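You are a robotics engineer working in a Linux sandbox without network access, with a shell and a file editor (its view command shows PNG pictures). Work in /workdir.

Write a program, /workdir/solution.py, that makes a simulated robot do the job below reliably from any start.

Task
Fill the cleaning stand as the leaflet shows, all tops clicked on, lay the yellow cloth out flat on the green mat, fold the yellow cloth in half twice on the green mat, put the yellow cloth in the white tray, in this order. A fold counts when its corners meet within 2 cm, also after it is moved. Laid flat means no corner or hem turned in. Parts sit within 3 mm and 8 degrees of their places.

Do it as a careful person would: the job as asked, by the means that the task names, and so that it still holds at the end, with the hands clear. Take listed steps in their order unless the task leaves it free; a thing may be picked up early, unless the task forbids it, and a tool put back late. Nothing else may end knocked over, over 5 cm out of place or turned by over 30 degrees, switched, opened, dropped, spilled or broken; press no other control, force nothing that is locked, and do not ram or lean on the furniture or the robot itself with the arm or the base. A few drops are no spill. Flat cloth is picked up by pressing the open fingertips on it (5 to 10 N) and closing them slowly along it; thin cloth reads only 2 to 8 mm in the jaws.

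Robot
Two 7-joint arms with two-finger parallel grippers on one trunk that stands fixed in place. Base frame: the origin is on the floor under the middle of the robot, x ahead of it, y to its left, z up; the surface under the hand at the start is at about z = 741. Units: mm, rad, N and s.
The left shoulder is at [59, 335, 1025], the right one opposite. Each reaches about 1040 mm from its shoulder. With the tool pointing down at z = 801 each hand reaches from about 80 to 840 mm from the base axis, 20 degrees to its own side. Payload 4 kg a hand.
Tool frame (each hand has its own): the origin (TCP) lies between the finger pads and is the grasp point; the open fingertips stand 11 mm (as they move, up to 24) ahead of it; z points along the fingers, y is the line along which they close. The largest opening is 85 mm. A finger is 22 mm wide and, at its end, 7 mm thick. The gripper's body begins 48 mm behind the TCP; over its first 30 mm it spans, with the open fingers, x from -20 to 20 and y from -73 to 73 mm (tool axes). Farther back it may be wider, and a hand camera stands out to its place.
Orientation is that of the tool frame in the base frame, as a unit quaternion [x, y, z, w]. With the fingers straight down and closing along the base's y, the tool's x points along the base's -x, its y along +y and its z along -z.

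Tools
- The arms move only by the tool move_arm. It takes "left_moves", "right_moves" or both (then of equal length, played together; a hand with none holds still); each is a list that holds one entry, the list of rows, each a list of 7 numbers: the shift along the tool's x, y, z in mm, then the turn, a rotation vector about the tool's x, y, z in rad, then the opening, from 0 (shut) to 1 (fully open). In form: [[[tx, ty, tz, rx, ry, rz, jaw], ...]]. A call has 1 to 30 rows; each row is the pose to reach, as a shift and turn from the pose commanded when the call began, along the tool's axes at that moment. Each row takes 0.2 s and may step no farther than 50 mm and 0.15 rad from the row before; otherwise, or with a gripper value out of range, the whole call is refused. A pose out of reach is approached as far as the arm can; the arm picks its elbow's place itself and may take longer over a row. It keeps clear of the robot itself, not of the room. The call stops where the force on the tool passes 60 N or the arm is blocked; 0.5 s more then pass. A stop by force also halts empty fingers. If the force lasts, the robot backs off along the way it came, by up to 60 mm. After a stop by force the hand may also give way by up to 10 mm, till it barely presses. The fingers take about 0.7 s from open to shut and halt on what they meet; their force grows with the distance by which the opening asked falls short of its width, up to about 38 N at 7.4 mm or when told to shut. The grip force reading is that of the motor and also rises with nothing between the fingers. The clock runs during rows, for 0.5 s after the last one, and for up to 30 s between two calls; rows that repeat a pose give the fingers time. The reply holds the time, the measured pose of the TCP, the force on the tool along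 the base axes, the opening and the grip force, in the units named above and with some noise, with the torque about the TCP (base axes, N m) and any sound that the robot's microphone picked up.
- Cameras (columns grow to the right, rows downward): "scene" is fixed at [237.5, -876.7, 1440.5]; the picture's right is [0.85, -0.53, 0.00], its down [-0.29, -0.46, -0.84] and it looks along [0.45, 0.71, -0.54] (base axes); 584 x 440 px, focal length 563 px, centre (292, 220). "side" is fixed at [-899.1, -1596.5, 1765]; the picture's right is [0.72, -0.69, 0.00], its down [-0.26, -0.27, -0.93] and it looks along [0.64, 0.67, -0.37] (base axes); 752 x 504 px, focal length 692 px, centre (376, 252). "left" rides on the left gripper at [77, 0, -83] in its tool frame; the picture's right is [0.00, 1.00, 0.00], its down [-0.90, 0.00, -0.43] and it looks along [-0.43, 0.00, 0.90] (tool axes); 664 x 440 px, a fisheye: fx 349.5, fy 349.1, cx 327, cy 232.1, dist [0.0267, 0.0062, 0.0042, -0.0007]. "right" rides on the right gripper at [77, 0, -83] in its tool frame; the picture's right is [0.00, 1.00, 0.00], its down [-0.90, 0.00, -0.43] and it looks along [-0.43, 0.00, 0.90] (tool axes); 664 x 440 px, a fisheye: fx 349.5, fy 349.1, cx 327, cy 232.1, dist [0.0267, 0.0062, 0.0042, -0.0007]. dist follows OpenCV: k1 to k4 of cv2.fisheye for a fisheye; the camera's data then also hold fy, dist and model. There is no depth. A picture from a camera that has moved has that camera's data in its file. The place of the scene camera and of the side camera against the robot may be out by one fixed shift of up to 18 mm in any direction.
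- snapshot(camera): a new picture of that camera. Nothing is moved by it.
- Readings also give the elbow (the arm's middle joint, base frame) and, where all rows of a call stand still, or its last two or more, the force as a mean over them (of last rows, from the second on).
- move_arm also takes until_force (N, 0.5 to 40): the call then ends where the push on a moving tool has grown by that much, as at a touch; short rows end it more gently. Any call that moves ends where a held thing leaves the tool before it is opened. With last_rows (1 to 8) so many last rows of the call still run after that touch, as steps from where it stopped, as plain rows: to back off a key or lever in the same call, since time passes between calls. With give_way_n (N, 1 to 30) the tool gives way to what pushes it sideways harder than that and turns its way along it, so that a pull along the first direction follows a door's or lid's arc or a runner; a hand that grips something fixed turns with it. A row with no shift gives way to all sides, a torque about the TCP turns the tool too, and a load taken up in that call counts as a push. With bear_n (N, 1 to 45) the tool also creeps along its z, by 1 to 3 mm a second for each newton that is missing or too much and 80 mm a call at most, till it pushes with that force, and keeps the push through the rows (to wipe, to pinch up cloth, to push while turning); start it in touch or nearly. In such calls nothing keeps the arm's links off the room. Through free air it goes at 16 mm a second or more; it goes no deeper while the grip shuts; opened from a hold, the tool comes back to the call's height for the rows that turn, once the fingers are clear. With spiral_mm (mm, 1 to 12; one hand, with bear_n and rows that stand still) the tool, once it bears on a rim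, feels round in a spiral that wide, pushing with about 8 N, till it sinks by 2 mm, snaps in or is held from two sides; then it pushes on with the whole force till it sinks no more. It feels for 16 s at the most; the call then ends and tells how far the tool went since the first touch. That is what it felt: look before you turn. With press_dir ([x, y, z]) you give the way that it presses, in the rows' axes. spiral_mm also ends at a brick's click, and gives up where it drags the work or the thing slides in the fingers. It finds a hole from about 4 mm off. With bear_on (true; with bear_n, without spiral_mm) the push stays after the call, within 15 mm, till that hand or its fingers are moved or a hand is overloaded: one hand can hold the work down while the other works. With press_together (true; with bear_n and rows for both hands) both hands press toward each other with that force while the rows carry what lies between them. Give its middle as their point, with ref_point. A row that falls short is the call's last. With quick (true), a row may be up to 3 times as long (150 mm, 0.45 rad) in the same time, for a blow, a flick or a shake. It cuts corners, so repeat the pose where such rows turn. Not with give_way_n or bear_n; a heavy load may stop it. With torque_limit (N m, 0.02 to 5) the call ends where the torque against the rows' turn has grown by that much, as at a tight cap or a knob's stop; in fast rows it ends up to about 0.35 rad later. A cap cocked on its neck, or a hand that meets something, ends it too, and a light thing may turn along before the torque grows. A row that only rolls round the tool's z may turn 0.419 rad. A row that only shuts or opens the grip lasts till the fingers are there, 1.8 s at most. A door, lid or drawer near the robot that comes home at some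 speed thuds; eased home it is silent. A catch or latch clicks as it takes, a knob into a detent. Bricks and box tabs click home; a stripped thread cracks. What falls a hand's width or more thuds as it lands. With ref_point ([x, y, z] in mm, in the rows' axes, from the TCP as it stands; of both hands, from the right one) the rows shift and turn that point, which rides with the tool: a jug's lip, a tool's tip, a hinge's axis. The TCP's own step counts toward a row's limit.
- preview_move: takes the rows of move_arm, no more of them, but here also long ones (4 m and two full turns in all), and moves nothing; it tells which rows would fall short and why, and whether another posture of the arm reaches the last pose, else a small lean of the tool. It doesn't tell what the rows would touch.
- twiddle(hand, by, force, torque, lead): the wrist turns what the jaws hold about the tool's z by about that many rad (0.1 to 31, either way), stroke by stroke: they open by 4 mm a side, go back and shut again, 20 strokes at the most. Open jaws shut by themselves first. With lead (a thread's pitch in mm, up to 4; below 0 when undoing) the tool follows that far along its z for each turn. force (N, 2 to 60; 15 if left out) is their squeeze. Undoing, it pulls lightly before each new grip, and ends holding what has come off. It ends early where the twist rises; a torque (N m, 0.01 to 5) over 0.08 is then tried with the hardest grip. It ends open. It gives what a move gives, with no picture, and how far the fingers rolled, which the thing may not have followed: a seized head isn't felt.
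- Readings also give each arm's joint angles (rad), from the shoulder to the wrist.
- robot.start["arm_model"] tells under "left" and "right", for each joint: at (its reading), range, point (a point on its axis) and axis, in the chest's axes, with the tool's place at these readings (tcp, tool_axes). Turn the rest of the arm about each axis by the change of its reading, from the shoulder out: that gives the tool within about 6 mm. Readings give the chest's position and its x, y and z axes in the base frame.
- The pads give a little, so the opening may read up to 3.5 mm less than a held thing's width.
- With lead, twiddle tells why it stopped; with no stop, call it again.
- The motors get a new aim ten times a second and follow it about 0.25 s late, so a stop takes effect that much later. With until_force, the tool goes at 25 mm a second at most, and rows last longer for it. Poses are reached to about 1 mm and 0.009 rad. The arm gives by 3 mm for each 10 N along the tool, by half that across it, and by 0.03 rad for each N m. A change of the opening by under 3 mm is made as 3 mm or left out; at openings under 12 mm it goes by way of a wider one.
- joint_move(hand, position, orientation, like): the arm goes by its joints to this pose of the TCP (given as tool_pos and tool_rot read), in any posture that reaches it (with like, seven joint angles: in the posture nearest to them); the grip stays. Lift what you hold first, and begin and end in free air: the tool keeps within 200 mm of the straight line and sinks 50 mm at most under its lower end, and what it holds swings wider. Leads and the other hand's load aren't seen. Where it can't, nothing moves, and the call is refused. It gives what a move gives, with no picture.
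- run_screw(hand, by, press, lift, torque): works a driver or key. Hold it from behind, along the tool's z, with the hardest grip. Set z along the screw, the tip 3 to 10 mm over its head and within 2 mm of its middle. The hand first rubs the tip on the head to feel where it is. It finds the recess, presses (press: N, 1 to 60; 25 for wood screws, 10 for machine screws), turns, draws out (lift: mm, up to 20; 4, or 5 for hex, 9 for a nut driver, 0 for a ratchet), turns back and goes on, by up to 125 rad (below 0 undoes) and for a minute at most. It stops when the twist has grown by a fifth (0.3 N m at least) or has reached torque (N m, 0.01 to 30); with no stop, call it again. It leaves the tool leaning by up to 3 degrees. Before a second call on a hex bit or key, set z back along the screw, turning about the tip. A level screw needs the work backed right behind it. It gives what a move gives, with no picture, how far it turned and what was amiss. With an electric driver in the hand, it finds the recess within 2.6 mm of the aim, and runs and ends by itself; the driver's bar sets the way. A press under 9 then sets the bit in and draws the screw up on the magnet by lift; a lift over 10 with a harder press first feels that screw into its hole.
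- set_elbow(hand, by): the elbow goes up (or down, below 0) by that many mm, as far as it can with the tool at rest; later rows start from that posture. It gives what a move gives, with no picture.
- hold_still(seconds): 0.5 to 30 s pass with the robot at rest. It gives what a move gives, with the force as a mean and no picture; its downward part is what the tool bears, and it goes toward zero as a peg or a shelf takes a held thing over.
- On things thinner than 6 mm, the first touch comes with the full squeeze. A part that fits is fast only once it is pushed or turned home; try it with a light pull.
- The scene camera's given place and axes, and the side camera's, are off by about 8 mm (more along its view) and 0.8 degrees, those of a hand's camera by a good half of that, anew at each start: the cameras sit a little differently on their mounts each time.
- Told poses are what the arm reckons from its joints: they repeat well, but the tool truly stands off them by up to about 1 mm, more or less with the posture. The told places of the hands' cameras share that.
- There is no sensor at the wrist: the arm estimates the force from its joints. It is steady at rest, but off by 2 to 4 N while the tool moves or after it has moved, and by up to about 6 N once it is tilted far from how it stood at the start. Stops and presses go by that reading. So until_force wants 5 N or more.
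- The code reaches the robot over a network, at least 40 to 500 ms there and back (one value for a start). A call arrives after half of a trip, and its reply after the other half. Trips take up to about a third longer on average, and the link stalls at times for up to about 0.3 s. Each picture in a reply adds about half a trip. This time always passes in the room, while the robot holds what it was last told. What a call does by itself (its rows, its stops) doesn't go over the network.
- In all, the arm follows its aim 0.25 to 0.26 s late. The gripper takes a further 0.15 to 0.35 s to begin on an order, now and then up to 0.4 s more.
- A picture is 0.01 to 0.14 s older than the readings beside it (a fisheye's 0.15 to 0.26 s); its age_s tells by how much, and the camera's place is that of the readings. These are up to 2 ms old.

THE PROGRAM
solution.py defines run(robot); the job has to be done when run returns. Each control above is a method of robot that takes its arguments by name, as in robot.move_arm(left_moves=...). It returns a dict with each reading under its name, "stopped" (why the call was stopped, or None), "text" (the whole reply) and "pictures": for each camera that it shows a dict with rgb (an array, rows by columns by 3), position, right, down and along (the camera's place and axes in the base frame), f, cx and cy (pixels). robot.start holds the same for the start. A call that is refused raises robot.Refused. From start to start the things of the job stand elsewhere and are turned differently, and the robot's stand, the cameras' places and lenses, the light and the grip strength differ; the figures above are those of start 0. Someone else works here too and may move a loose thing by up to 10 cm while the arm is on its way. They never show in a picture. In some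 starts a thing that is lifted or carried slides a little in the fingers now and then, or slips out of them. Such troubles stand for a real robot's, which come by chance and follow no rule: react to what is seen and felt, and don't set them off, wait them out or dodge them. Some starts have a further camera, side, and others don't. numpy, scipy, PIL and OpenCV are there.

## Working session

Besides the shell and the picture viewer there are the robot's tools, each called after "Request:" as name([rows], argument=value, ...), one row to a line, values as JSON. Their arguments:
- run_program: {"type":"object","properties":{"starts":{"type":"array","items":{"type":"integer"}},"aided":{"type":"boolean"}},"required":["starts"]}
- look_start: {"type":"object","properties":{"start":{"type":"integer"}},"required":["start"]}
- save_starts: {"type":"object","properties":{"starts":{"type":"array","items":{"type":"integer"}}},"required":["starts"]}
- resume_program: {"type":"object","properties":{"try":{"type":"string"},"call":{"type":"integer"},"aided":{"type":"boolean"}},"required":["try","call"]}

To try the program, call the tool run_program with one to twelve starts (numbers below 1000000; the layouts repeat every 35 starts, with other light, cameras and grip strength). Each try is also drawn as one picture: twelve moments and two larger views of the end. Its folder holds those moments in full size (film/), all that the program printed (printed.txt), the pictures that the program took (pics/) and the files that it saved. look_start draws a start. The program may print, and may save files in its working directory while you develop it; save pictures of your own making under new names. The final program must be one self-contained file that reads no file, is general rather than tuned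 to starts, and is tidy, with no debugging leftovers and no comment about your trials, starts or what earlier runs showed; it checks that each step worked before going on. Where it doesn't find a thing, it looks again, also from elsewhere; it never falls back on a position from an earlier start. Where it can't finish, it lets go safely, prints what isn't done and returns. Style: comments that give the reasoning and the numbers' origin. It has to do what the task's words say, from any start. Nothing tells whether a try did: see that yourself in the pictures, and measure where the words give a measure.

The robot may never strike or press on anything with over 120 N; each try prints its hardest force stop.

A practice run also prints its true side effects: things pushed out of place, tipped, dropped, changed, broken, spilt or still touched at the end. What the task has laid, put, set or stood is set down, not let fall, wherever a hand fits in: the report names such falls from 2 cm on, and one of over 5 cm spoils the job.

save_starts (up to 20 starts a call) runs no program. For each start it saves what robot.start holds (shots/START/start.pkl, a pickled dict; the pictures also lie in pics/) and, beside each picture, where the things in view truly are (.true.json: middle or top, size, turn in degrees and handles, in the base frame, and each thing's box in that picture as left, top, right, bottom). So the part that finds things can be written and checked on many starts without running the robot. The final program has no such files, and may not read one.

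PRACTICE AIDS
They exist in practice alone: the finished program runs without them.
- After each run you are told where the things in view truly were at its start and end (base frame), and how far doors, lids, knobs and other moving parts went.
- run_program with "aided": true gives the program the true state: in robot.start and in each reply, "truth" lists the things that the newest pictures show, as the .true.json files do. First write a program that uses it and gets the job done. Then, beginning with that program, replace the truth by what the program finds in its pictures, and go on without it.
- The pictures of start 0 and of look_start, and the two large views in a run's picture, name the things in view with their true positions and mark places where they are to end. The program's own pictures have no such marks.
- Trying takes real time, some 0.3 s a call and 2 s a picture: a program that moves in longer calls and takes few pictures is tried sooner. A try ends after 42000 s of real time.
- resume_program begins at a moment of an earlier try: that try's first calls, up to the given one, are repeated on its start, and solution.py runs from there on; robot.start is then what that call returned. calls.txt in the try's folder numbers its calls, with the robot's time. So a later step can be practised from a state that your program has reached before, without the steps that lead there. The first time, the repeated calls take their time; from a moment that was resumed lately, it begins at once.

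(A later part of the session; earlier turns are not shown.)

```bash
cd /workdir && cat dev/src/80_folder.py dev/src/90_main.py
```

```text
# ---------------------------------------------------------------- spreading and folding

MARGIN = 14.0  # from the middle of a finger to the cloth's edge beside it: half its width and 3 mm


class Folder:
    """Spreads, folds and puts away the cloth. Places are in the mat's axes."""

    def __init__(self, rig, mat):
        self.rig, self.mat, self.hands = rig, mat, ClothHands(rig, mat)
        self.place = np.array([-80.0, -370.0, 0.0])  # where to look first
        self.folds = None  # how often the cloth was folded since it lay flat
        self.closed_way = heading(-np.pi / 4)  # from its middle to the corner where both folds meet

    def look(self):
        park(self.rig, "left")
        patch = self.hands.see("right", self.place)
        self.place = patch.middle
        return patch

    def lay_abreast(self, end, way, hang, drag, half=0.0):
        """Lift the cloth with both hands until it hangs free, stretch it to twice `half` if it is
        held closer, and lay it out toward `way`; the left hand ends at `end`."""
        hands = self.hands
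        middle, apart, yaw = hands.grips()
        hands.carry({hand: [(at_height(hands.tips(hand), max(90, middle[2])), hands.yaw(hand), 0)] for hand in HANDS})
        top = laying_path(end - max(half, apart) * LEFT, way, hang, drag)[0]
        hands.carry_abreast(list(zip(np.linspace(at_height(middle, top[2]), top, 5), np.linspace(yaw, 0, 5))), apart)
        hands.widen(half)
        half = hands.grips()[1] if half > apart else apart
        print('abreast', half, *[self.rig.force(h) for h in HANDS]); CLOTH_(self.mat, 'hang') #DEV
        hands.carry_abreast([(place, 0) for place in laying_path(end - half * LEFT, way, hang, drag)[1:]], half, stride=25)
        self.place = at_height(end - half * LEFT - way * hang / 3, 0)

    def pluck(self, patch):
        """Take hold of a heap near its rim. A pinch pressed through several layers leaves a
        pucker that does not fall out, so the fingers first try for a pleat that stands up."""
        hands, poses = self.hands, []
        for angle in (2.0, 0.8, -0.4, 3.2, -1.6):
            rim = patch.outline[np.argmax(patch.outline @ heading(angle))]
            inward = patch.inward(rim)
            yaws = sorted(wrap(bearing(inward) + np.array([0, np.pi])), key=lambda yaw: abs(yaw + 0.3))
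            with contextlib.suppress(Trouble):
                poses.append(hands.pinch_pose("right", rim + 30 * inward, yaws))
        for pos, rot in poses[:3]:
            hands.approach(patch, {"right": (pos, rot)}, 0)
            self.rig.go("right", pos + 12 * UP, rot, stride=12)
            if hands.shut_on("right"):
                return
            hands.lift(["right"])
        hands.pinch(patch, {"right": poses[0] if poses else hands.pinch_pose("right", patch.middle, [0])}, 70)

    def take_corner(self, patch):
        """Hang the cloth up by any point, and end with a corner in the left hand, level with that."""
        hands = self.hands
        self.pluck(patch)
        hands.carry({"right": [(at_height(hands.tips("right"), 70), hands.yaw("right"), 0),
                               (at_height(patch.middle, 300), hands.yaw("right"), 0),
                               (at_height(self.mat.to_local([530, -130, 0]), 480), -np.pi / 2, 0)]})
        if not any(hands.take_lowest_corner() for _ in range(3)):
            raise Trouble("the fingers miss the hanging corner")
        middle, half, _ = hands.grips()
        angles = np.linspace(0.3, np.pi / 2, 5)
        hands.carry({hand: [(middle + side * (half - 8) * (np.sin(angle) * LEFT - np.cos(angle) * UP), yaw,
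                             -SIDEWAYS * np.cos(angle) * (hand == "left"))
                            for angle, yaw in zip(angles, np.linspace(hands.yaw(hand), side * np.pi / 2, 5))]
                     for hand, side in SIDES.items()})

    def shake_out(self, patch):
        """Laid out by a corner and any other point, the cloth lies doubled and shows a neighbouring
        corner. The right hand changes over to that, and laid out by those two it lies open."""
        hands, half = self.hands, 0
        self.take_corner(patch)
        for inset in (0, 0, 35, None):
            self.lay_abreast(np.array([45, 112, 45]), AHEAD, *((255, 75) if half else (235, 100)), half)
            hands.release(["right"])
            patch = hands.see("right", self.place - 40 * LEFT, whole=False)
            if patch.area > 0.68 * CLOTH ** 2 or inset is None:
                break
            held = at_height(hands.tips("left"), 0)
            corner = patch.next_corner(held)
            along = corner.edges[1]
            print('next', corner.tip, corner.flaw, norm(corner.tip - held), along @ unit(held - corner.tip)) #DEV
            # If the pinch caught two layers before, it now goes farther in, where only one is on top.
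            grip = corner.tip + MARGIN * along + (6 + inset + PINCH / 2) * across(-along)
            hands.pinch(patch, {"right": hands.pinch_pose("right", grip, bearing(-along) + np.array([0, 0.3, 0.6, 0.9]))}, 70)
            half = CLOTH / 2 - 22 if norm(corner.tip - held) < CLOTH else 0
        hands.release(["left"])

    def pinch_abreast(self, patch, left, right):
        yaw = bearing(left - right)
        self.hands.pinch(patch, {"right": self.hands.pinch_pose("right", right, [yaw - np.pi]),
                                 "left": self.hands.pinch_pose("left", left, [yaw])})

    def lay_flat(self, patch, left, right):
        """Take the near edge by its corners, and lay the cloth on the mat from the far side."""
        hands, along = self.hands, unit(right - left)
        inside = (8 + PINCH / 2) * across(along)
        self.pinch_abreast(patch, left + MARGIN * along + inside, right - MARGIN * along + inside)
        self.lay_abreast(np.array([-90, 125, 16]), -AHEAD, 255, 70)
        middle, half, _ = hands.grips()
        hands.carry_abreast([(at_height(middle, 3) + 9 * AHEAD, 0)], half, stride=5)
        # Pressing lightly, the hands pull the cloth taut and open while moving on, so
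        # that the outer fingers draw out what they had gathered.
        moves = [(0, 0, 0)] * 4 + [(run, 0, 0) for run in np.linspace(4, 24, 6)]
        moves += [(24 + 0.7 * jaw, 0, jaw) for jaw in (*np.linspace(8, PINCH + 8, 13), PINCH + 8, PINCH + 8)]
        hands.slide({hand: 0.08 * side * LEFT - AHEAD for hand, side in SIDES.items()}, moves, bear_n=6)

    def smooth(self, patch):
        """Draw out the ripple that stays in the middle of the near edge."""
        middle, way, _, _ = patch.box()
        edge = (patch.outline[np.abs((patch.outline - middle) @ across(way)) < 30] @ way).max()
        pose = self.hands.pinch_pose("right", middle + (edge - middle @ way - 2) * way, [bearing(-way)])
        self.hands.approach(patch, {"right": pose}, 190)
        self.hands.touch("right", *pose)
        self.hands.slide({"right": way}, [(run, 0, PINCH) for run in (0, 0, 0, 3, 6, 9, 12, 15, 15)], bear_n=6)

    def turn_over(self, patch):
        """Bring the far edge of a nearly flat cloth to the near side."""
        middle, way, length, width = patch.box()
        line = middle + (length / 2 - 70) * way
        left, right = (line - side * (width / 2 - MARGIN - 6) * across(way) for side in SIDES.values())
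        self.pinch_abreast(patch, left, right)
        self.lay_abreast(np.array([10, 112, 45]), AHEAD, 210, 90)
        self.hands.release(HANDS)

    def spread(self, patch):
        """One step toward a flat cloth."""
        left, right = patch.four_corners()[:2]
        if max(left.flaw, right.flaw) < 1 and 0.93 * CLOTH < norm(left.point - right.point) < 1.05 * CLOTH:
            self.lay_flat(patch, left.point, right.point)
        elif patch.area > 0.68 * CLOTH ** 2:
            self.turn_over(patch)
        else:
            self.shake_out(patch)

    def fold_once(self, patch):
        """Lifted by its middle line, the cloth hangs in two equal halves, and is laid down so."""
        near_left, near_right, far_right, far_left = (corner.point for corner in patch.four_corners())
        left, right = (near_left + far_left) / 2, (near_right + far_right) / 2
        along = unit(right - left)
        self.pinch_abreast(patch, left + MARGIN * along, right - MARGIN * along)
        self.lay_abreast(np.array([-42, 134, 8]), AHEAD, (CLOTH - PINCH) / 2, 70)
        # The fold stands between the fingers; as they open, the rear ones tip it over.
        self.hands.slide(dict.fromkeys(HANDS, AHEAD),
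                         [(2, 0, 20), (6, 0, 40), (14, 0, 60), (24, 0, 60), (34, 2, 60), (44, 10, 60), (48, 30, 60)])

    def fold_again(self, patch):
        """The left hand takes the strip's right end by its middle and lays it on the left end."""
        hands, depth = self.hands, 40
        depth = [30, 40, 50][int(self.rig.state['time_s'] * 10) % 3]; print('DEPTH', depth) #DEV
        near_left, near_right, far_right, far_left = (corner.point for corner in patch.four_corners())
        start, end = (near_right + far_right) / 2, (near_left + far_left) / 2
        way, radius = unit(end - start), norm(end - start) / 2 - depth
        park(self.rig, "right")
        hands.pinch_edge(patch, "left", start, way, depth, 1.5, 10)
        # On the way the fingers roll to point back, so that the pinched end springs open forward.
        arc = [hands.reaching("left", (start + end) / 2 - radius * np.cos(angle) * way + (6 + 0.85 * radius * np.sin(angle)) * UP,
                              tool_rot(self.mat.yaw + bearing(way) - np.pi / 2, -0.3 * max(angle - 1, 0) * self.mat.rot @ way))
               for angle in np.linspace(0.2, 3.05, 13)]
        self.rig.travel({"left": arc}, stride=15)
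        self.rig.look('left'); CLOTH_(self.mat, 'arc', False) #DEV
        hands.slide({"left": way}, [(0, 0, jaw) for jaw in (10, 20, 30, 40, 40, 40, 40, 40)]
                    + [(run, max(run - 30, 0) / 3, 40) for run in np.linspace(6, 60, 10)])
        self.place, self.closed_way = end - CLOTH / 4 * way, unit(across(-way) - way)
        # The end keeps some of the pinch's curl until it is patted down.
        self.rig.jaws["left"] = 0
        for corner in (near_left, far_left):
            pos, rot = hands.pinch_pose("left", corner + 16 * (unit(end - corner) - way), [0])
            self.rig.go("left", pos + 80 * UP, rot)
            hands.touch("left", pos, rot)
            self.rig.go("left", pos + 60 * UP, rot, within=10)
        hands.lift(["left"])

    def put_away(self, patch, centre, yaw):
        """Hung up, the folded cloth would fall open. So it is towed, lying, by the corner
        where all its layers are joined, and enters the tray over one of its corners."""
        hands, corner = self.hands, patch.farthest(self.closed_way)
        way, last_way = unit(corner.point - patch.middle), heading(yaw - np.pi / 4)
        hands.pinch_edge(patch, "right", corner.point, -way, 32, 4)
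        path = towing_path(hands.tips("right"), way, centre + 75 * last_way, last_way)
        heights = [TRAY_RIM + 17] * (len(path) - 1) + [TRAY_RIM]
        route = [(at_height(place, z), bearing(across(own)), 0) for (place, own), z in zip(path, heights)]
        self.place, self.closed_way = centre, last_way
        for part in (route[:4], route[4:7], route[7:10], route[10:]): hands.carry({"right": part}, stride=15); self.rig.look('right'); CLOTH_(self.mat, 'tow %s %.1f' % (hands.tips('right').round(), self.rig.opening('right')), False) #DEV
        route = route[-1:] #DEV
        hands.carry({"right": route}, stride=15)
        hands.release(["right"], 30)

    def step(self):
        """Look at the cloth and do what comes next; tells whether all is done."""
        patch = self.look()
        on_mat = patch.overhang(np.zeros(3), 0, self.mat.half) < 5
        if self.folds == 2 and patch.is_folded(2):
            tray = self.find_tray()
            print('overhang', patch.overhang(*tray, TRAY / 2)) #DEV
            if patch.overhang(*tray, TRAY / 2) < 5:
                return True
            self.put_away(patch, *tray)
        elif self.folds == 1 and patch.is_folded(1) and on_mat:
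            self.fold_again(patch)
            self.folds = 2
        elif self.folds is None and patch.is_folded(0) and patch.creases() > 200:
            self.smooth(patch)
            self.folds = 0
        elif patch.is_folded(0) and on_mat:
            print('FLAT', patch.creases()) #DEV
            self.fold_once(patch)
            self.folds = 1
        else:
            self.folds = None
            self.spread(patch)
        return False

    def find_tray(self):
        views = [self.rig.look_at("right", self.mat.to_base([200, -320, 0]), 380, pitched(self.mat.yaw + yaw, 0.75), 0.36)
                 for yaw in (-0.5, 0.3)]
        return search_tray(views, self.mat)


# ---------------------------------------------------------------- the whole job

def find_mat(rig):
    """Find the mat, and calibrate both hand cameras on it from several sides."""
    bench_z = 741.0  # as given; the fit finds the true height
    park(rig, "right")
    mat = rough_mat([rig.look_at("left", np.array([600, 0, bench_z]), 420, pitched(-0.6, 0.3))], bench_z)
    views = []
    for hand, side in (("left", 1), ("right", -1)):
        for distance, yaw, lean in ((370, -2.2, 0.2), (290, -1.2, 0.35), (390, 0, 0.1), (250, 0, 0.4), (330, 1.2, 0.1)):
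            target = mat.centre + [-40, 50 * side, 0]
            out = rig.arms[hand].outward(target)
            views.append(rig.look_at(hand, target, distance, tool_rot(out + side * yaw, lean * heading(out))))
            mat = rough_mat(views, bench_z) if len(views) > 2 else mat
        park(rig, hand)
    mat, rig.mounts = calibrate(views, mat)
    rig.wall_y = min(mat.to_base([x, WALL, 0])[1] for x in (-450, -150))
    # The left hand does the fine work: close views of one edge pin its camera down at that range.
    edge = mat.to_base([-mat.half, 0, 0])
    for yaw in (2.0, 0.0, -2.0):
        rig.swing_to("left", edge + 170 * UP, tool_rot(rig.arms["left"].outward(edge) + yaw))
        rig.go("left", edge + 65 * UP)
        views.append(rig.look("left"))
        rig.go("left", edge + 170 * UP, within=10)
    mat, rig.mounts = calibrate(views, mat)
    print('mat', mat.centre, np.degrees(mat.yaw), mat.half * 2, *[m * [1, 1, 1, 57, 57, 57, 100] for m in rig.mounts.values()], np.median(abs(calibrate.fit.fun))); SAVE(mat, rig.mounts) #DEV
    return mat
```

```bash
cd /workdir && cat dev/src/70_clothsight.py; cat dev/e15.py dev/_p.py; cat dev/res.sh dev/build.sh
```

```text
# ---------------------------------------------------------------- seeing the cloth

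CLOTH = 297.0  # its side when it lies relaxed; it can be pushed together by some per cent
TRAY, TRAY_RIM = 212.0, 23.0  # the side of the tray's rim, and its height over the mat


def yellowness(view):
    """From -1 to 1, and 0 half way across the cloth's edge."""
    red, green_part, blue = cv2.split(cv2.GaussianBlur(view.colour, (0, 0), 0.7))
    return np.clip(4 * ((np.minimum(red, green_part) - blue) / (green_part + 0.03) - 0.31), -1, 1)


def across(direction):
    return np.cross(UP, direction)


def line_through(points):
    """The best straight line: a point, its direction from first to last, and the worst miss."""
    middle = points.mean(axis=0)
    direction = np.linalg.svd(points - middle, full_matrices=False)[2][0]
    direction *= np.sign(direction @ (points[-1] - points[0]))
    return middle, direction, np.abs((points - middle) @ across(direction)).max()


def hanging_tip(views, mat, top, depth=130):
    """The lowest 30 mm of the cloth that hangs from `top`, as those points (mat's axes) within
    `depth` of it along y that every view shows yellow, or all but one in which a finger hides them."""
    points = at_height(top, 0) + np.mgrid[-130:131:3, -depth:depth + 1:3, 50:int(top[2]) - 130:2].reshape(3, -1).T
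    hidden = np.zeros(len(points))
    for view in views:
        pixels = np.rint(view.project(mat.to_base(points))).astype(int)
        inside = view.inside(pixels)
        columns, rows = pixels[inside].T
        fingers = view.own_fingers()
        yellow = ndimage.binary_dilation(yellowness(view) > -0.25, iterations=2)  # edge on, the tip is very thin
        cloth = np.any([fingers, *blobs(yellow | fingers, 2000)], axis=0)
        hidden = hidden[inside] + fingers[rows, columns]
        keep = cloth[rows, columns] & (hidden < len(views) / 2)
        points, hidden = points[inside][keep], hidden[keep]
    if len(points) < 30:
        raise Trouble("the cloth does not hang from the hand")
    lowest = points[np.argmin(points[:, 2] + 10 * hidden)]
    return points[(np.abs(points - lowest) <= [40, 40, 30]).all(axis=1)]


def search_tray(views, mat):
    """The middle of the tray and the yaw of its sides (mat's axes), from its rim: a thin bright square."""
    pitch = 1.5
    x, y = np.meshgrid(np.arange(-100, 520, pitch), np.arange(-600, -30, pitch))
    grid = np.dstack([x, y, np.full_like(x, TRAY_RIM)])
    ridges = [cv2.morphologyEx(np.log(view.value + 0.05), cv2.MORPH_TOPHAT, disc(3)) for view in views]
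    ridge = seen_from_above(views, [np.minimum(own / 0.08, 1) for own in ridges],
                            [view.own_fingers() for view in views], mat.to_base(grid))
    best = (0.0, None, None)
    for yaw in np.arange(-np.pi / 4, np.pi / 4, 0.02):
        corners = 110 + ring(TRAY / np.sqrt(2) / pitch, 4) @ turn(UP * (yaw + np.pi / 4)).T
        square = cv2.polylines(np.zeros((221, 221), np.float32), [np.rint(corners[:, :2]).astype(np.int32)], True, 1.0)
        match = cv2.filter2D(ridge, -1, square / square.sum(), borderType=cv2.BORDER_CONSTANT)
        if match.max() > best[0]:
            best = (match.max(), at_height(grid.reshape(-1, 3)[np.argmax(match)], 0), yaw)
    print('tray', best, mat.to_base(best[1]), np.degrees(best[2] + mat.yaw)) #DEV
    if best[0] < 0.4:
        raise Trouble("the white tray is not in view")
    return best[1:]


class Corner:
    """Where two stretches of an outline meet; both run away from there in steps of 1 mm."""

    def __init__(self, stretches):
        (a, first, bend_a), (b, second, bend_b) = (line_through(own[8:48]) for own in stretches)
        self.edges, self.inward = (first, second), unit(first + second)
        self.angle = wrap(bearing(second) - bearing(first))
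        self.point = a + first * ((b - a) @ across(second)) / min(first @ across(second), -0.3)
        self.tip = stretches[0][0]
        # Below 1 for a corner of the cloth that lies open: square, sharp, and with straight edges.
        self.flaw = max(abs(self.angle - np.pi / 2) / 0.3, norm(self.point - self.tip) / 6, bend_a / 3, bend_b / 3)


class Patch:
    """The cloth as one view from above shows it, in the mat's axes."""

    def __init__(self, view, mat):
        x, y = np.meshgrid(np.arange(BENCH_FRONT - 60, 460), np.arange(-680, BENCH_LEFT))
        self.view, self.mat, self.grid = view, mat, np.dstack([x, y, np.zeros_like(x)])
        yellow, known = self.yellow_in(view)
        if not (found := blobs(yellow, 4000)):
            raise Trouble("the yellow cloth is not in view")
        self.mask = ndimage.binary_fill_holes(found[0])
        self.whole = known[ndimage.binary_dilation(self.mask, iterations=3)].all()
        self.points = self.grid[self.mask]
        self.area, self.middle = len(self.points), self.points.mean(axis=0)
        # The outline runs anticlockwise in even steps of 1 mm.
        rim = ndimage.gaussian_filter1d(outline(self.mask)[::-1], 1.0, axis=0, mode="wrap") + self.grid[0, 0, :2]
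        walked = np.cumsum(np.linalg.norm(rim - np.roll(rim, 1, axis=0), axis=1))
        steps = np.arange(walked[-1])
        self.outline = np.column_stack([*(np.interp(steps, walked, axis) for axis in rim.T), 0 * steps])
        self.corners = sorted(map(self.corner_at, self.bends()), key=lambda corner: corner.flaw)

    def yellow_in(self, view):
        """Which points of the grid are yellow in that view, and which it shows at all.
        The sheen on a ridge is pale, so thin slits are closed."""
        pixels = view.project(self.mat.to_base(self.grid + 1.5 * UP))
        known = view.inside(pixels) & (sample(view.own_fingers().astype(np.float32), pixels) < 0.5)
        yellow = known & (sample(yellowness(view), pixels) > 0)
        return cv2.morphologyEx(yellow.astype(np.uint8), cv2.MORPH_CLOSE, disc(4)) > 0, known

    def still_there(self, view, point, radius):
        """Whether a close view shows the outline round that point where it was, within some 10 mm."""
        yellow, known = self.yellow_in(view)
        known &= np.linalg.norm(self.grid - point, axis=2) < radius
        rim = self.mask & ~ndimage.binary_erosion(self.mask)
        print('still', np.sum(known & (yellow != self.mask)) / max(np.sum(known & rim), 1), np.sum(known & rim)) #DEV
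        return np.sum(known & (yellow != self.mask)) <= 10 * np.sum(known & rim)

    def bends(self):
        """The steps at which the outline turns left sharply."""
        ahead, behind = np.roll(self.outline, -12, axis=0) - self.outline, self.outline - np.roll(self.outline, 12, axis=0)
        turning = np.arctan2(np.cross(behind, ahead)[:, 2], np.sum(behind * ahead, axis=1))
        return np.flatnonzero((turning > 0.6) & (turning == ndimage.maximum_filter1d(turning, 31, mode="wrap")))

    def corner_at(self, step):
        reach = np.arange(min(int(CLOTH), len(self.outline) // 2))
        return Corner([self.outline[(step + way * reach) % len(self.outline)] for way in (1, -1)])

    def farthest(self, direction):
        """The corner, good or bad, that lies farthest that way."""
        return max(self.corners or [self.corner_at(np.argmax(self.outline @ direction))],
                   key=lambda corner: corner.tip @ direction)

    def inward(self, point, radius=45):
        return unit(self.points[np.linalg.norm(self.points - point, axis=1) < radius].mean(axis=0) - point)

    def next_corner(self, held):
        """Of the corners on the robot's side, the outermost as seen from the held one at the left.
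        No cloth lies beyond the line between the two, where it would stay draped over it."""
        far = [corner for corner in self.corners if norm(corner.tip - at_height(held, 0)) > 130]
        return min(far or [self.farthest(-LEFT)], key=lambda corner: bearing(across(corner.tip - held)))

    def creases(self):
        """The area of narrow shadows well inside the outline; smooth cloth has none."""
        light = sample(np.log(self.view.value + 0.05), self.view.project(self.mat.to_base(self.grid)))
        shadow = cv2.morphologyEx(cv2.GaussianBlur(light, (0, 0), 1.5), cv2.MORPH_BLACKHAT, disc(7))
        return np.sum((shadow > 0.08) & (ndimage.distance_transform_edt(self.mask) > 20))

    def is_folded(self, times):
        """Whether this is the cloth folded in half so many times. Edges that miss each other by
        20 mm add 10 mm to the length, and the fold's bulge adds about 4 more."""
        _, _, *size = self.box()
        flaw = max(corner.flaw for corner in self.four_corners())
        if times == 0:
            return flaw < 1 and self.side_lengths().min() > 0.96 * CLOTH and self.area > 0.95 * CLOTH ** 2
        excess = np.sort(size) - [CLOTH / 2, CLOTH / times]
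        print('folded?', times, excess, self.area / np.prod(size), self.creases(), flaw) #DEV
        return -8 < excess.min() and excess.max() < 15 and self.area > 0.9 * np.prod(size) and self.creases() < 200

    def overhang(self, centre, yaw, half):
        """How far the cloth reaches out of a square."""
        return np.abs((self.outline - centre) @ turn(yaw * UP)).max() - half

    def box(self):
        """The least rectangle round the cloth: its middle, the direction of the axis that
        points most nearly at the robot, and its length that way and across."""
        (x, y), _, degrees = cv2.minAreaRect(self.outline[:, :2].astype(np.float32))
        way = -heading(wrap(4 * np.radians(degrees)) / 4)
        return np.array([x, y, 0.0]), way, np.ptp(self.outline @ way), np.ptp(self.outline @ across(way))

    def four_corners(self):
        """Of a roughly rectangular cloth, anticlockwise from the near left one."""
        way = self.box()[1]
        return [self.farthest(heading(bearing(way) + (k - 0.5) * np.pi / 2)) for k in range(4)]

    def side_lengths(self):
        """The near, right, far and left side."""
        points = np.array([corner.point for corner in self.four_corners()])
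        return np.linalg.norm(np.roll(points, -1, axis=0) - points, axis=1)


def main(robot):
    rig,mat=setup(robot); F=Folder(rig,mat); H=F.hands; F.place=np.array([-60.,0,0])
    patch=F.look()
    nl,nr,fr,fl=(c.point for c in patch.four_corners())
    way=unit(nl+fl-nr-fr); along=-across(way); y0=bearing(along)
    # hand: edge point, inward, depth, pitch, final grip, yaw change, outward at the end
    d=unit(way-along); e=unit(way+along)
    far={'side':(fr+14*way,-along,26,0,fl-14*way-26*along,-np.pi,along),
         'end':(fr-20*along,way,32,0,fl-20*along-32*way,0,way),
         'diag':(fr,d,32,0,fl-32*e,-np.pi/2,e)}[FAR]
    d=unit(way+along); e=unit(way-along)
    near={'end':(nr+14*along,way,32,0.5,nl+14*along-32*way,0,way),
          'diag':(nr,d,32,0.5,nl-32*e,np.pi/2,e)}[NEAR]
    G={'right':far,'left':near}; poses={}
    for h,(a,inw,dep,p,*_) in G.items():
        o=dep+11; pos,rot=H.pose(a+(dep-o/2)*inw,pitched(mat.yaw+bearing(inw)-np.pi/2,p))
        rolled=turn(np.cross(mat.rot@inw,UP)*1.6/o)@rot
        poses[h]=(pos+tip_ahead(o)*(rot-rolled)[:,2],rolled)
        H.approach(patch,{h:poses[h]},150,o)
    for h in poses: H.touch(h,*poses[h])
    rig.send({h:[((G[h][2]+11)*(1-j)/2*(mat.rot@G[h][1])@rig.rot(h),np.zeros(3),j*(G[h][2]+11)) for j in (1,1,*np.linspace(1,0,15),0,0,0)] for h in poses},bear_n=9)
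    print('pinched',[(h,rig.opening(h)) for h in poses]); [rig.look(h) for h in HANDS]; CLOTH_(mat,'',False)
    arc={}
    for h,(a,inw,dep,p,b,dy,out) in G.items():
        a=a+dep*inw; b=b-SHORT*way; r=norm(b-a)/2
        arc[h]=[H.reaching(h,(a+b)/2-r*np.cos(t)*unit(b-a)+(4+0.75*r*np.sin(t))*UP,tool_rot(mat.yaw+bearing(inw)-np.pi/2+dy*t/3.05,p*mat.rot@along)) for t in np.linspace(0.2,3.05,13)]
    rig.travel(arc,stride=15); [rig.look(h) for h in HANDS]; CLOTH_(mat,'arc',False)
    rig.send({h:[(j/2*(mat.rot@G[h][-1])@rig.rot(h),np.zeros(3),j) for j in (0,8,16,24,32,40,40,40)] for h in HANDS}); [rig.look(h) for h in HANDS]; CLOTH_(mat,'open',False)
    H.slide({h:G[h][-1] for h in HANDS},[(run,0,40) for run in np.linspace(5,35,7)]+[(35,z,40) for z in (-4,-8,-12,-12,-12,0)])
    p=F.look(); p.is_folded(2)
FAR,NEAR,SHORT='end','end',8
#!/bin/bash
# res.sh RUN:START exp.py : build with that run's calibration embedded
cd /workdir; python3 - "$1" > dev/_res.py <<'P'
import sys,pickle; sys.path.insert(0,'dev')
from pics import *
t=sys.argv[1]; s=log(t)[0][2]; m,mo=pickle.load(open(rundir(t)+'/cal.pkl','rb'))
print('''
def setup(robot):
    robot.start=dict(robot.start); robot.start['arm_model']=%r; robot.log[0][2]['arm_model']=robot.start['arm_model']
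    rig=Rig(robot); mat=Mat(*%r); rig.mounts={h:np.array(v) for h,v in %r.items()}
    rig.wall_y = min(mat.to_base([x, WALL, 0])[1] for x in (-450, -150)); SAVE(mat,rig.mounts)
    for h in HANDS: rig.jaws[h]=0 if rig.opening(h)<12 else rig.opening(h)
    return rig,mat
'''%(s['arm_model'],m.tolist(),{h:v.tolist() for h,v in mo.items()}))
P
dev/build.sh dev/_res.py "${@:2}"
#!/bin/bash
# usage: build.sh [experiment.py]  (no arg: final)
cd /workdir
if [ -z "$1" ]; then cat dev/src/*.py | grep -v '#DEV' > solution.py
else cat dev/src/*.py | sed 's/^def run(robot)/def final_run(robot)/' > solution.py; cat dev/logwrap.py "$@" >> solution.py; fi
cat dev/src/*.py > dev/sol.py
python3 -m py_compile solution.py
```

```bash
cd /workdir && cat dev/logwrap.py; cat dev/e14.py; cat dev/e13.py dev/e11.py dev/e8.py; cat dev/top.py; cat dev/d.sh
```

```text
# ---- dev logging wrapper
import pickle as _pk, time as _tm, traceback as _tb
class _Log:
    def __init__(s,robot):
        s._r=robot; s.start=robot.start; s.Refused=robot.Refused; s.log=[('start',{},s._strip(robot.start))]; s.truth={}; s._tr(robot.start)
    def _tr(s,r):
        t=r.get('truth')
        if t:
            for x in (t['things'] if isinstance(t,dict) else t): s.truth[x['name']]=x
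    def _strip(s,r):
        r=dict(r); r['pictures']={c:{k:v for k,v in p.items() if k!='rgb'} for c,p in (r.get('pictures') or {}).items()}; return r
    def __getattr__(s,n):
        f=getattr(s._r,n)
        def call(**kw):
            t=_tm.time()
            try: r=f(**kw)
            except s.Refused as e:
                s.log.append((n,kw,{'refused':str(e)})); raise
            q=s._strip(r); q['real']=_tm.time()-t; s.log.append((n,kw,q)); s._tr(r); return r
        return call
_print=print
_L=[None]
def print(*a):
    with open('debug.txt','a') as f: _print('[%d|p%d]'%(len(_L[0].log)-1,sum(x[0]=='snapshot' for x in _L[0].log)) if _L[0] else '',*a,file=f)
    _last[:]=a
_last=[]
np.set_printoptions(precision=2,suppress=True,linewidth=200)
def run(robot):
    L=_Log(robot); _L[0]=L; t=_tm.time()
    try: main(L)
    except Exception: print(_tb.format_exc()); _print(_tb.format_exc()[-120:]); _last[:]=[]
    finally:
        _pk.dump(L.log,open('log.pkl','wb')); _print('real %.0f s;'%(_tm.time()-t),' '.join(map(str,_last))[:200])
_N=dict(zip([SPRAY,BULB,GLUE,TUBE,BRUSH,SPRAY_CAP,NOZZLE,DROPPER_CAP,SWAB_CAP],['screen spray bottle','dust blower bulb','glue remover bottle','swab tube','lens brush','spray cap','blower nozzle','dropper cap','swab cap']))
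def TRUE(shape):
    t=_L[0].truth.get(_N[shape]); return t and (t['centre'],t['tilt'])
def ERR(p):
    t=_L[0].truth.get(_N[p.shape] if isinstance(p,Part) else 'cleaning stand')
    if not t: return ''
    if isinstance(p,Part): return 'ERR %s tilt %.0f/%d'%(np.round(p.middle-t['centre'],1),np.degrees(np.arccos(np.clip(p.axis[2],-1,1))),t['tilt'])
    return 'ERR %s yaw %.1f'%(np.round(p.top-UP*15-t['centre'],1),np.degrees(wrap(p.yaw-np.radians(t['yaw']))))
def SAVE(mat,mo):
    _pk.dump((np.r_[mat.centre,mat.yaw,2*mat.half],mo),open('cal.pkl','wb')); print('true mat',_L[0].truth.get('green mat'))
def BAD(p):
    t=_L[0].truth.get(_N[p.shape])
    if not t: return False
    ax=UP if t['tilt']<45 else heading(np.radians(t['yaw'])) if t['tilt']<135 else -UP
    return norm(p.middle-t['centre'])>4.5 or p.axis@ax<0.9
def CLOTH_(mat,label='',snap=True):
    if snap: _L[0].snapshot(camera='scene')
    t=_L[0].truth.get('yellow cloth')
    if not t: return None
    c=mat.to_local(np.array(t['own_corners'])); print('CLOTH',label,np.round(c).astype(int).tolist(),t.get('lies_open'),'t',[x[2]['time_s'] for x in _L[0].log if 'time_s' in x[2]][-1]); return c

def main(robot):
    rig,mat=setup(robot); F=Folder(rig,mat); H=F.hands; F.place=np.array([-60.,0,0])
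    patch=F.look()
    nl,nr,fr,fl=(c.point for c in patch.four_corners())
    way=unit(nl+fl-nr-fr); along=-across(way); yaw=mat.yaw+bearing(along); W=mat.rot@way
    opening=DEPTH+11
    ends={'right':(fr-16*along,fl-16*along,0),'left':(nr+INS*along,nl+INS*along,PITCH)}
    poses={}
    for h,(a,b,p) in ends.items():
        pos,rot=H.pose(a+(DEPTH-opening/2)*way,pitched(yaw,p))
        rolled=turn(np.cross(W,UP)*2.8/DEPTH)@rot
        poses[h]=(pos+tip_ahead(opening)*(rot-rolled)[:,2],rolled)
    H.approach(patch,poses,150,opening)
    for h in poses: H.touch(h,*poses[h])
    rig.send({h:[((opening-j)/2*W@rig.rot(h),np.zeros(3),j) for j in (opening,opening,*np.linspace(opening,0,15),0,0,0)] for h in poses},bear_n=10)
    print('pinched',[(h,rig.opening(h)) for h in poses]); [rig.look(h) for h in HANDS]; CLOTH_(mat,'',False)
    arc={}
    for h,(a,b,p) in ends.items():
        b=b-8*way; r=norm(b-a)/2-DEPTH
        arc[h]=[H.reaching(h,(a+b)/2-r*np.cos(t)*unit(b-a)+(4+0.85*r*np.sin(t))*UP,turn(np.cross(W,UP)*-ROLL[h]*max(t-1,0)/2.05)@pitched(yaw,p)) for t in np.linspace(0.2,3.05,13)]
    rig.travel(arc,stride=15); [rig.look(h) for h in HANDS]; CLOTH_(mat,'arc',False)
    rig.fingers(HANDS,[10,20,30,40,40,40,40]); [rig.look(h) for h in HANDS]; CLOTH_(mat,'open',False)
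    H.slide(dict.fromkeys(HANDS,way),[(run,0,40) for run in np.linspace(6,60,10)]+[(60,z,40) for z in (-4,-8,-12,-12,-12,0)])
    p=F.look(); p.is_folded(2)

def main(robot):
    rig,mat=setup(robot); F=Folder(rig,mat); F.place=np.array([-40.,0,0])
    try:
        F.fold_once(F.look()); p=F.look(); print('RESUME HERE'); F.fold_again(p); p=F.look(); p.is_folded(2)
    except Trouble as t:
        print('TROUBLE',t); CLOTH_(mat)
def main(robot):
    rig,mat=setup(robot); F=Folder(rig,mat); F.place=np.array([-20,-10,0.])
    for k in range(5):
        print('=====',k,F.folds,rig.state['time_s'])
        if k and F.folds is None: break
        if F.step(): print('DONE',k); return

def main(robot):
    rig=Rig(robot); mat=find_mat(rig); F=Folder(rig,mat)
    for k in range(11):
        try:
            print('=====',k,F.folds,rig.state['time_s'])
            if F.step(): print('DONE',k); return
        except Trouble as t:
            print('TROUBLE',t); F.hands.let_go()
from t_cal import *
import re,ast
# top.py COLS SIZE RUN:START,i,j  -> rectified top views centred on the cloth, true corners (red), next touch points (blue)
cols,S=int(sys.argv[1]),int(sys.argv[2]); T=[]
for a in sys.argv[3:]:
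    tag,*ix=a.split(','); R=load(tag); L=open(rundir(tag)+'/debug.txt').read().split('\n'); off=0 if 'mat [' not in ''.join(L[:3]).replace('true mat','') else 1
    for i in ix:
        V=R.view(int(i))
        try: P=Patch(V,R.mat); c=P.box()[0]; ar=P.area/297**2
        except Trouble: c=np.zeros(3); ar=0
        u,v=np.meshgrid(np.linspace(210,-210,S),np.linspace(210,-210,S))
        g=c+np.dstack([v,u,0*u+1.5])
        im=np.ascontiguousarray(sample(V.rgb,V.project(R.mat.to_base(g)))[...,::-1]).astype(np.float32)
        im=np.clip(im+2.5*(im-cv2.GaussianBlur(im,(0,0),4))*(np.abs(im-cv2.GaussianBlur(im,(0,0),4)).max(axis=2,keepdims=True)<25),0,255).astype(np.uint8)
        px=lambda p:(int((210-(p[1]-c[1]))*S/420),int((210-(p[0]-c[0]))*S/420))
        k=[n for n,l in enumerate(L) if '|p%d] CLOTH  ['%(int(i)+off) in l]; txt=''
        if k:
            for n,p in enumerate(ast.literal_eval(re.search(r'\[\[.*\]\]',L[k[0]]).group())): cv2.circle(im,px(p),3,(0,0,255),-1); cv2.putText(im,str(n),px(p),0,0.4,(0,0,200),1)
            for l in L[k[0]+1:]:
                if ' patch ' in l: txt+=' ->'+l.split()[3]; break
                if m:=re.search(r'felt \w+ \[(.*?)\]',l): cv2.circle(im,px([float(x) for x in m[1].split()]),3,(255,0,0),-1)
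                if 'pinched' in l: txt+=' '+'/'.join(re.findall(r"(?:right|left)'?,? ([\d.]+)",l))
        cv2.putText(im,'%s %s %.2f'%(tag,i,ar),(3,14),0,0.45,(0,0,255),1); cv2.putText(im,txt,(3,S-6),0,0.45,(0,0,255),1); T.append(im)
while len(T)%cols: T.append(0*T[0])
cv2.imwrite('/workdir/view/a.png',np.vstack([np.hstack(T[k:k+cols]) for k in range(0,len(T),cols)]))
#!/bin/bash
for d in /workdir/runs/$(printf %03d $1)_start${2:-*}; do echo "## ${d##*_start}"; grep -v "^ \|true mat\|Traceback\|\] mat " $d/debug.txt | grep "${3:-.}" | sed 's/array//g; s/np.float64//g; s/  */ /g; s/\.\([],]\)/\1/g' | cut -c1-${4:-170}; done
```

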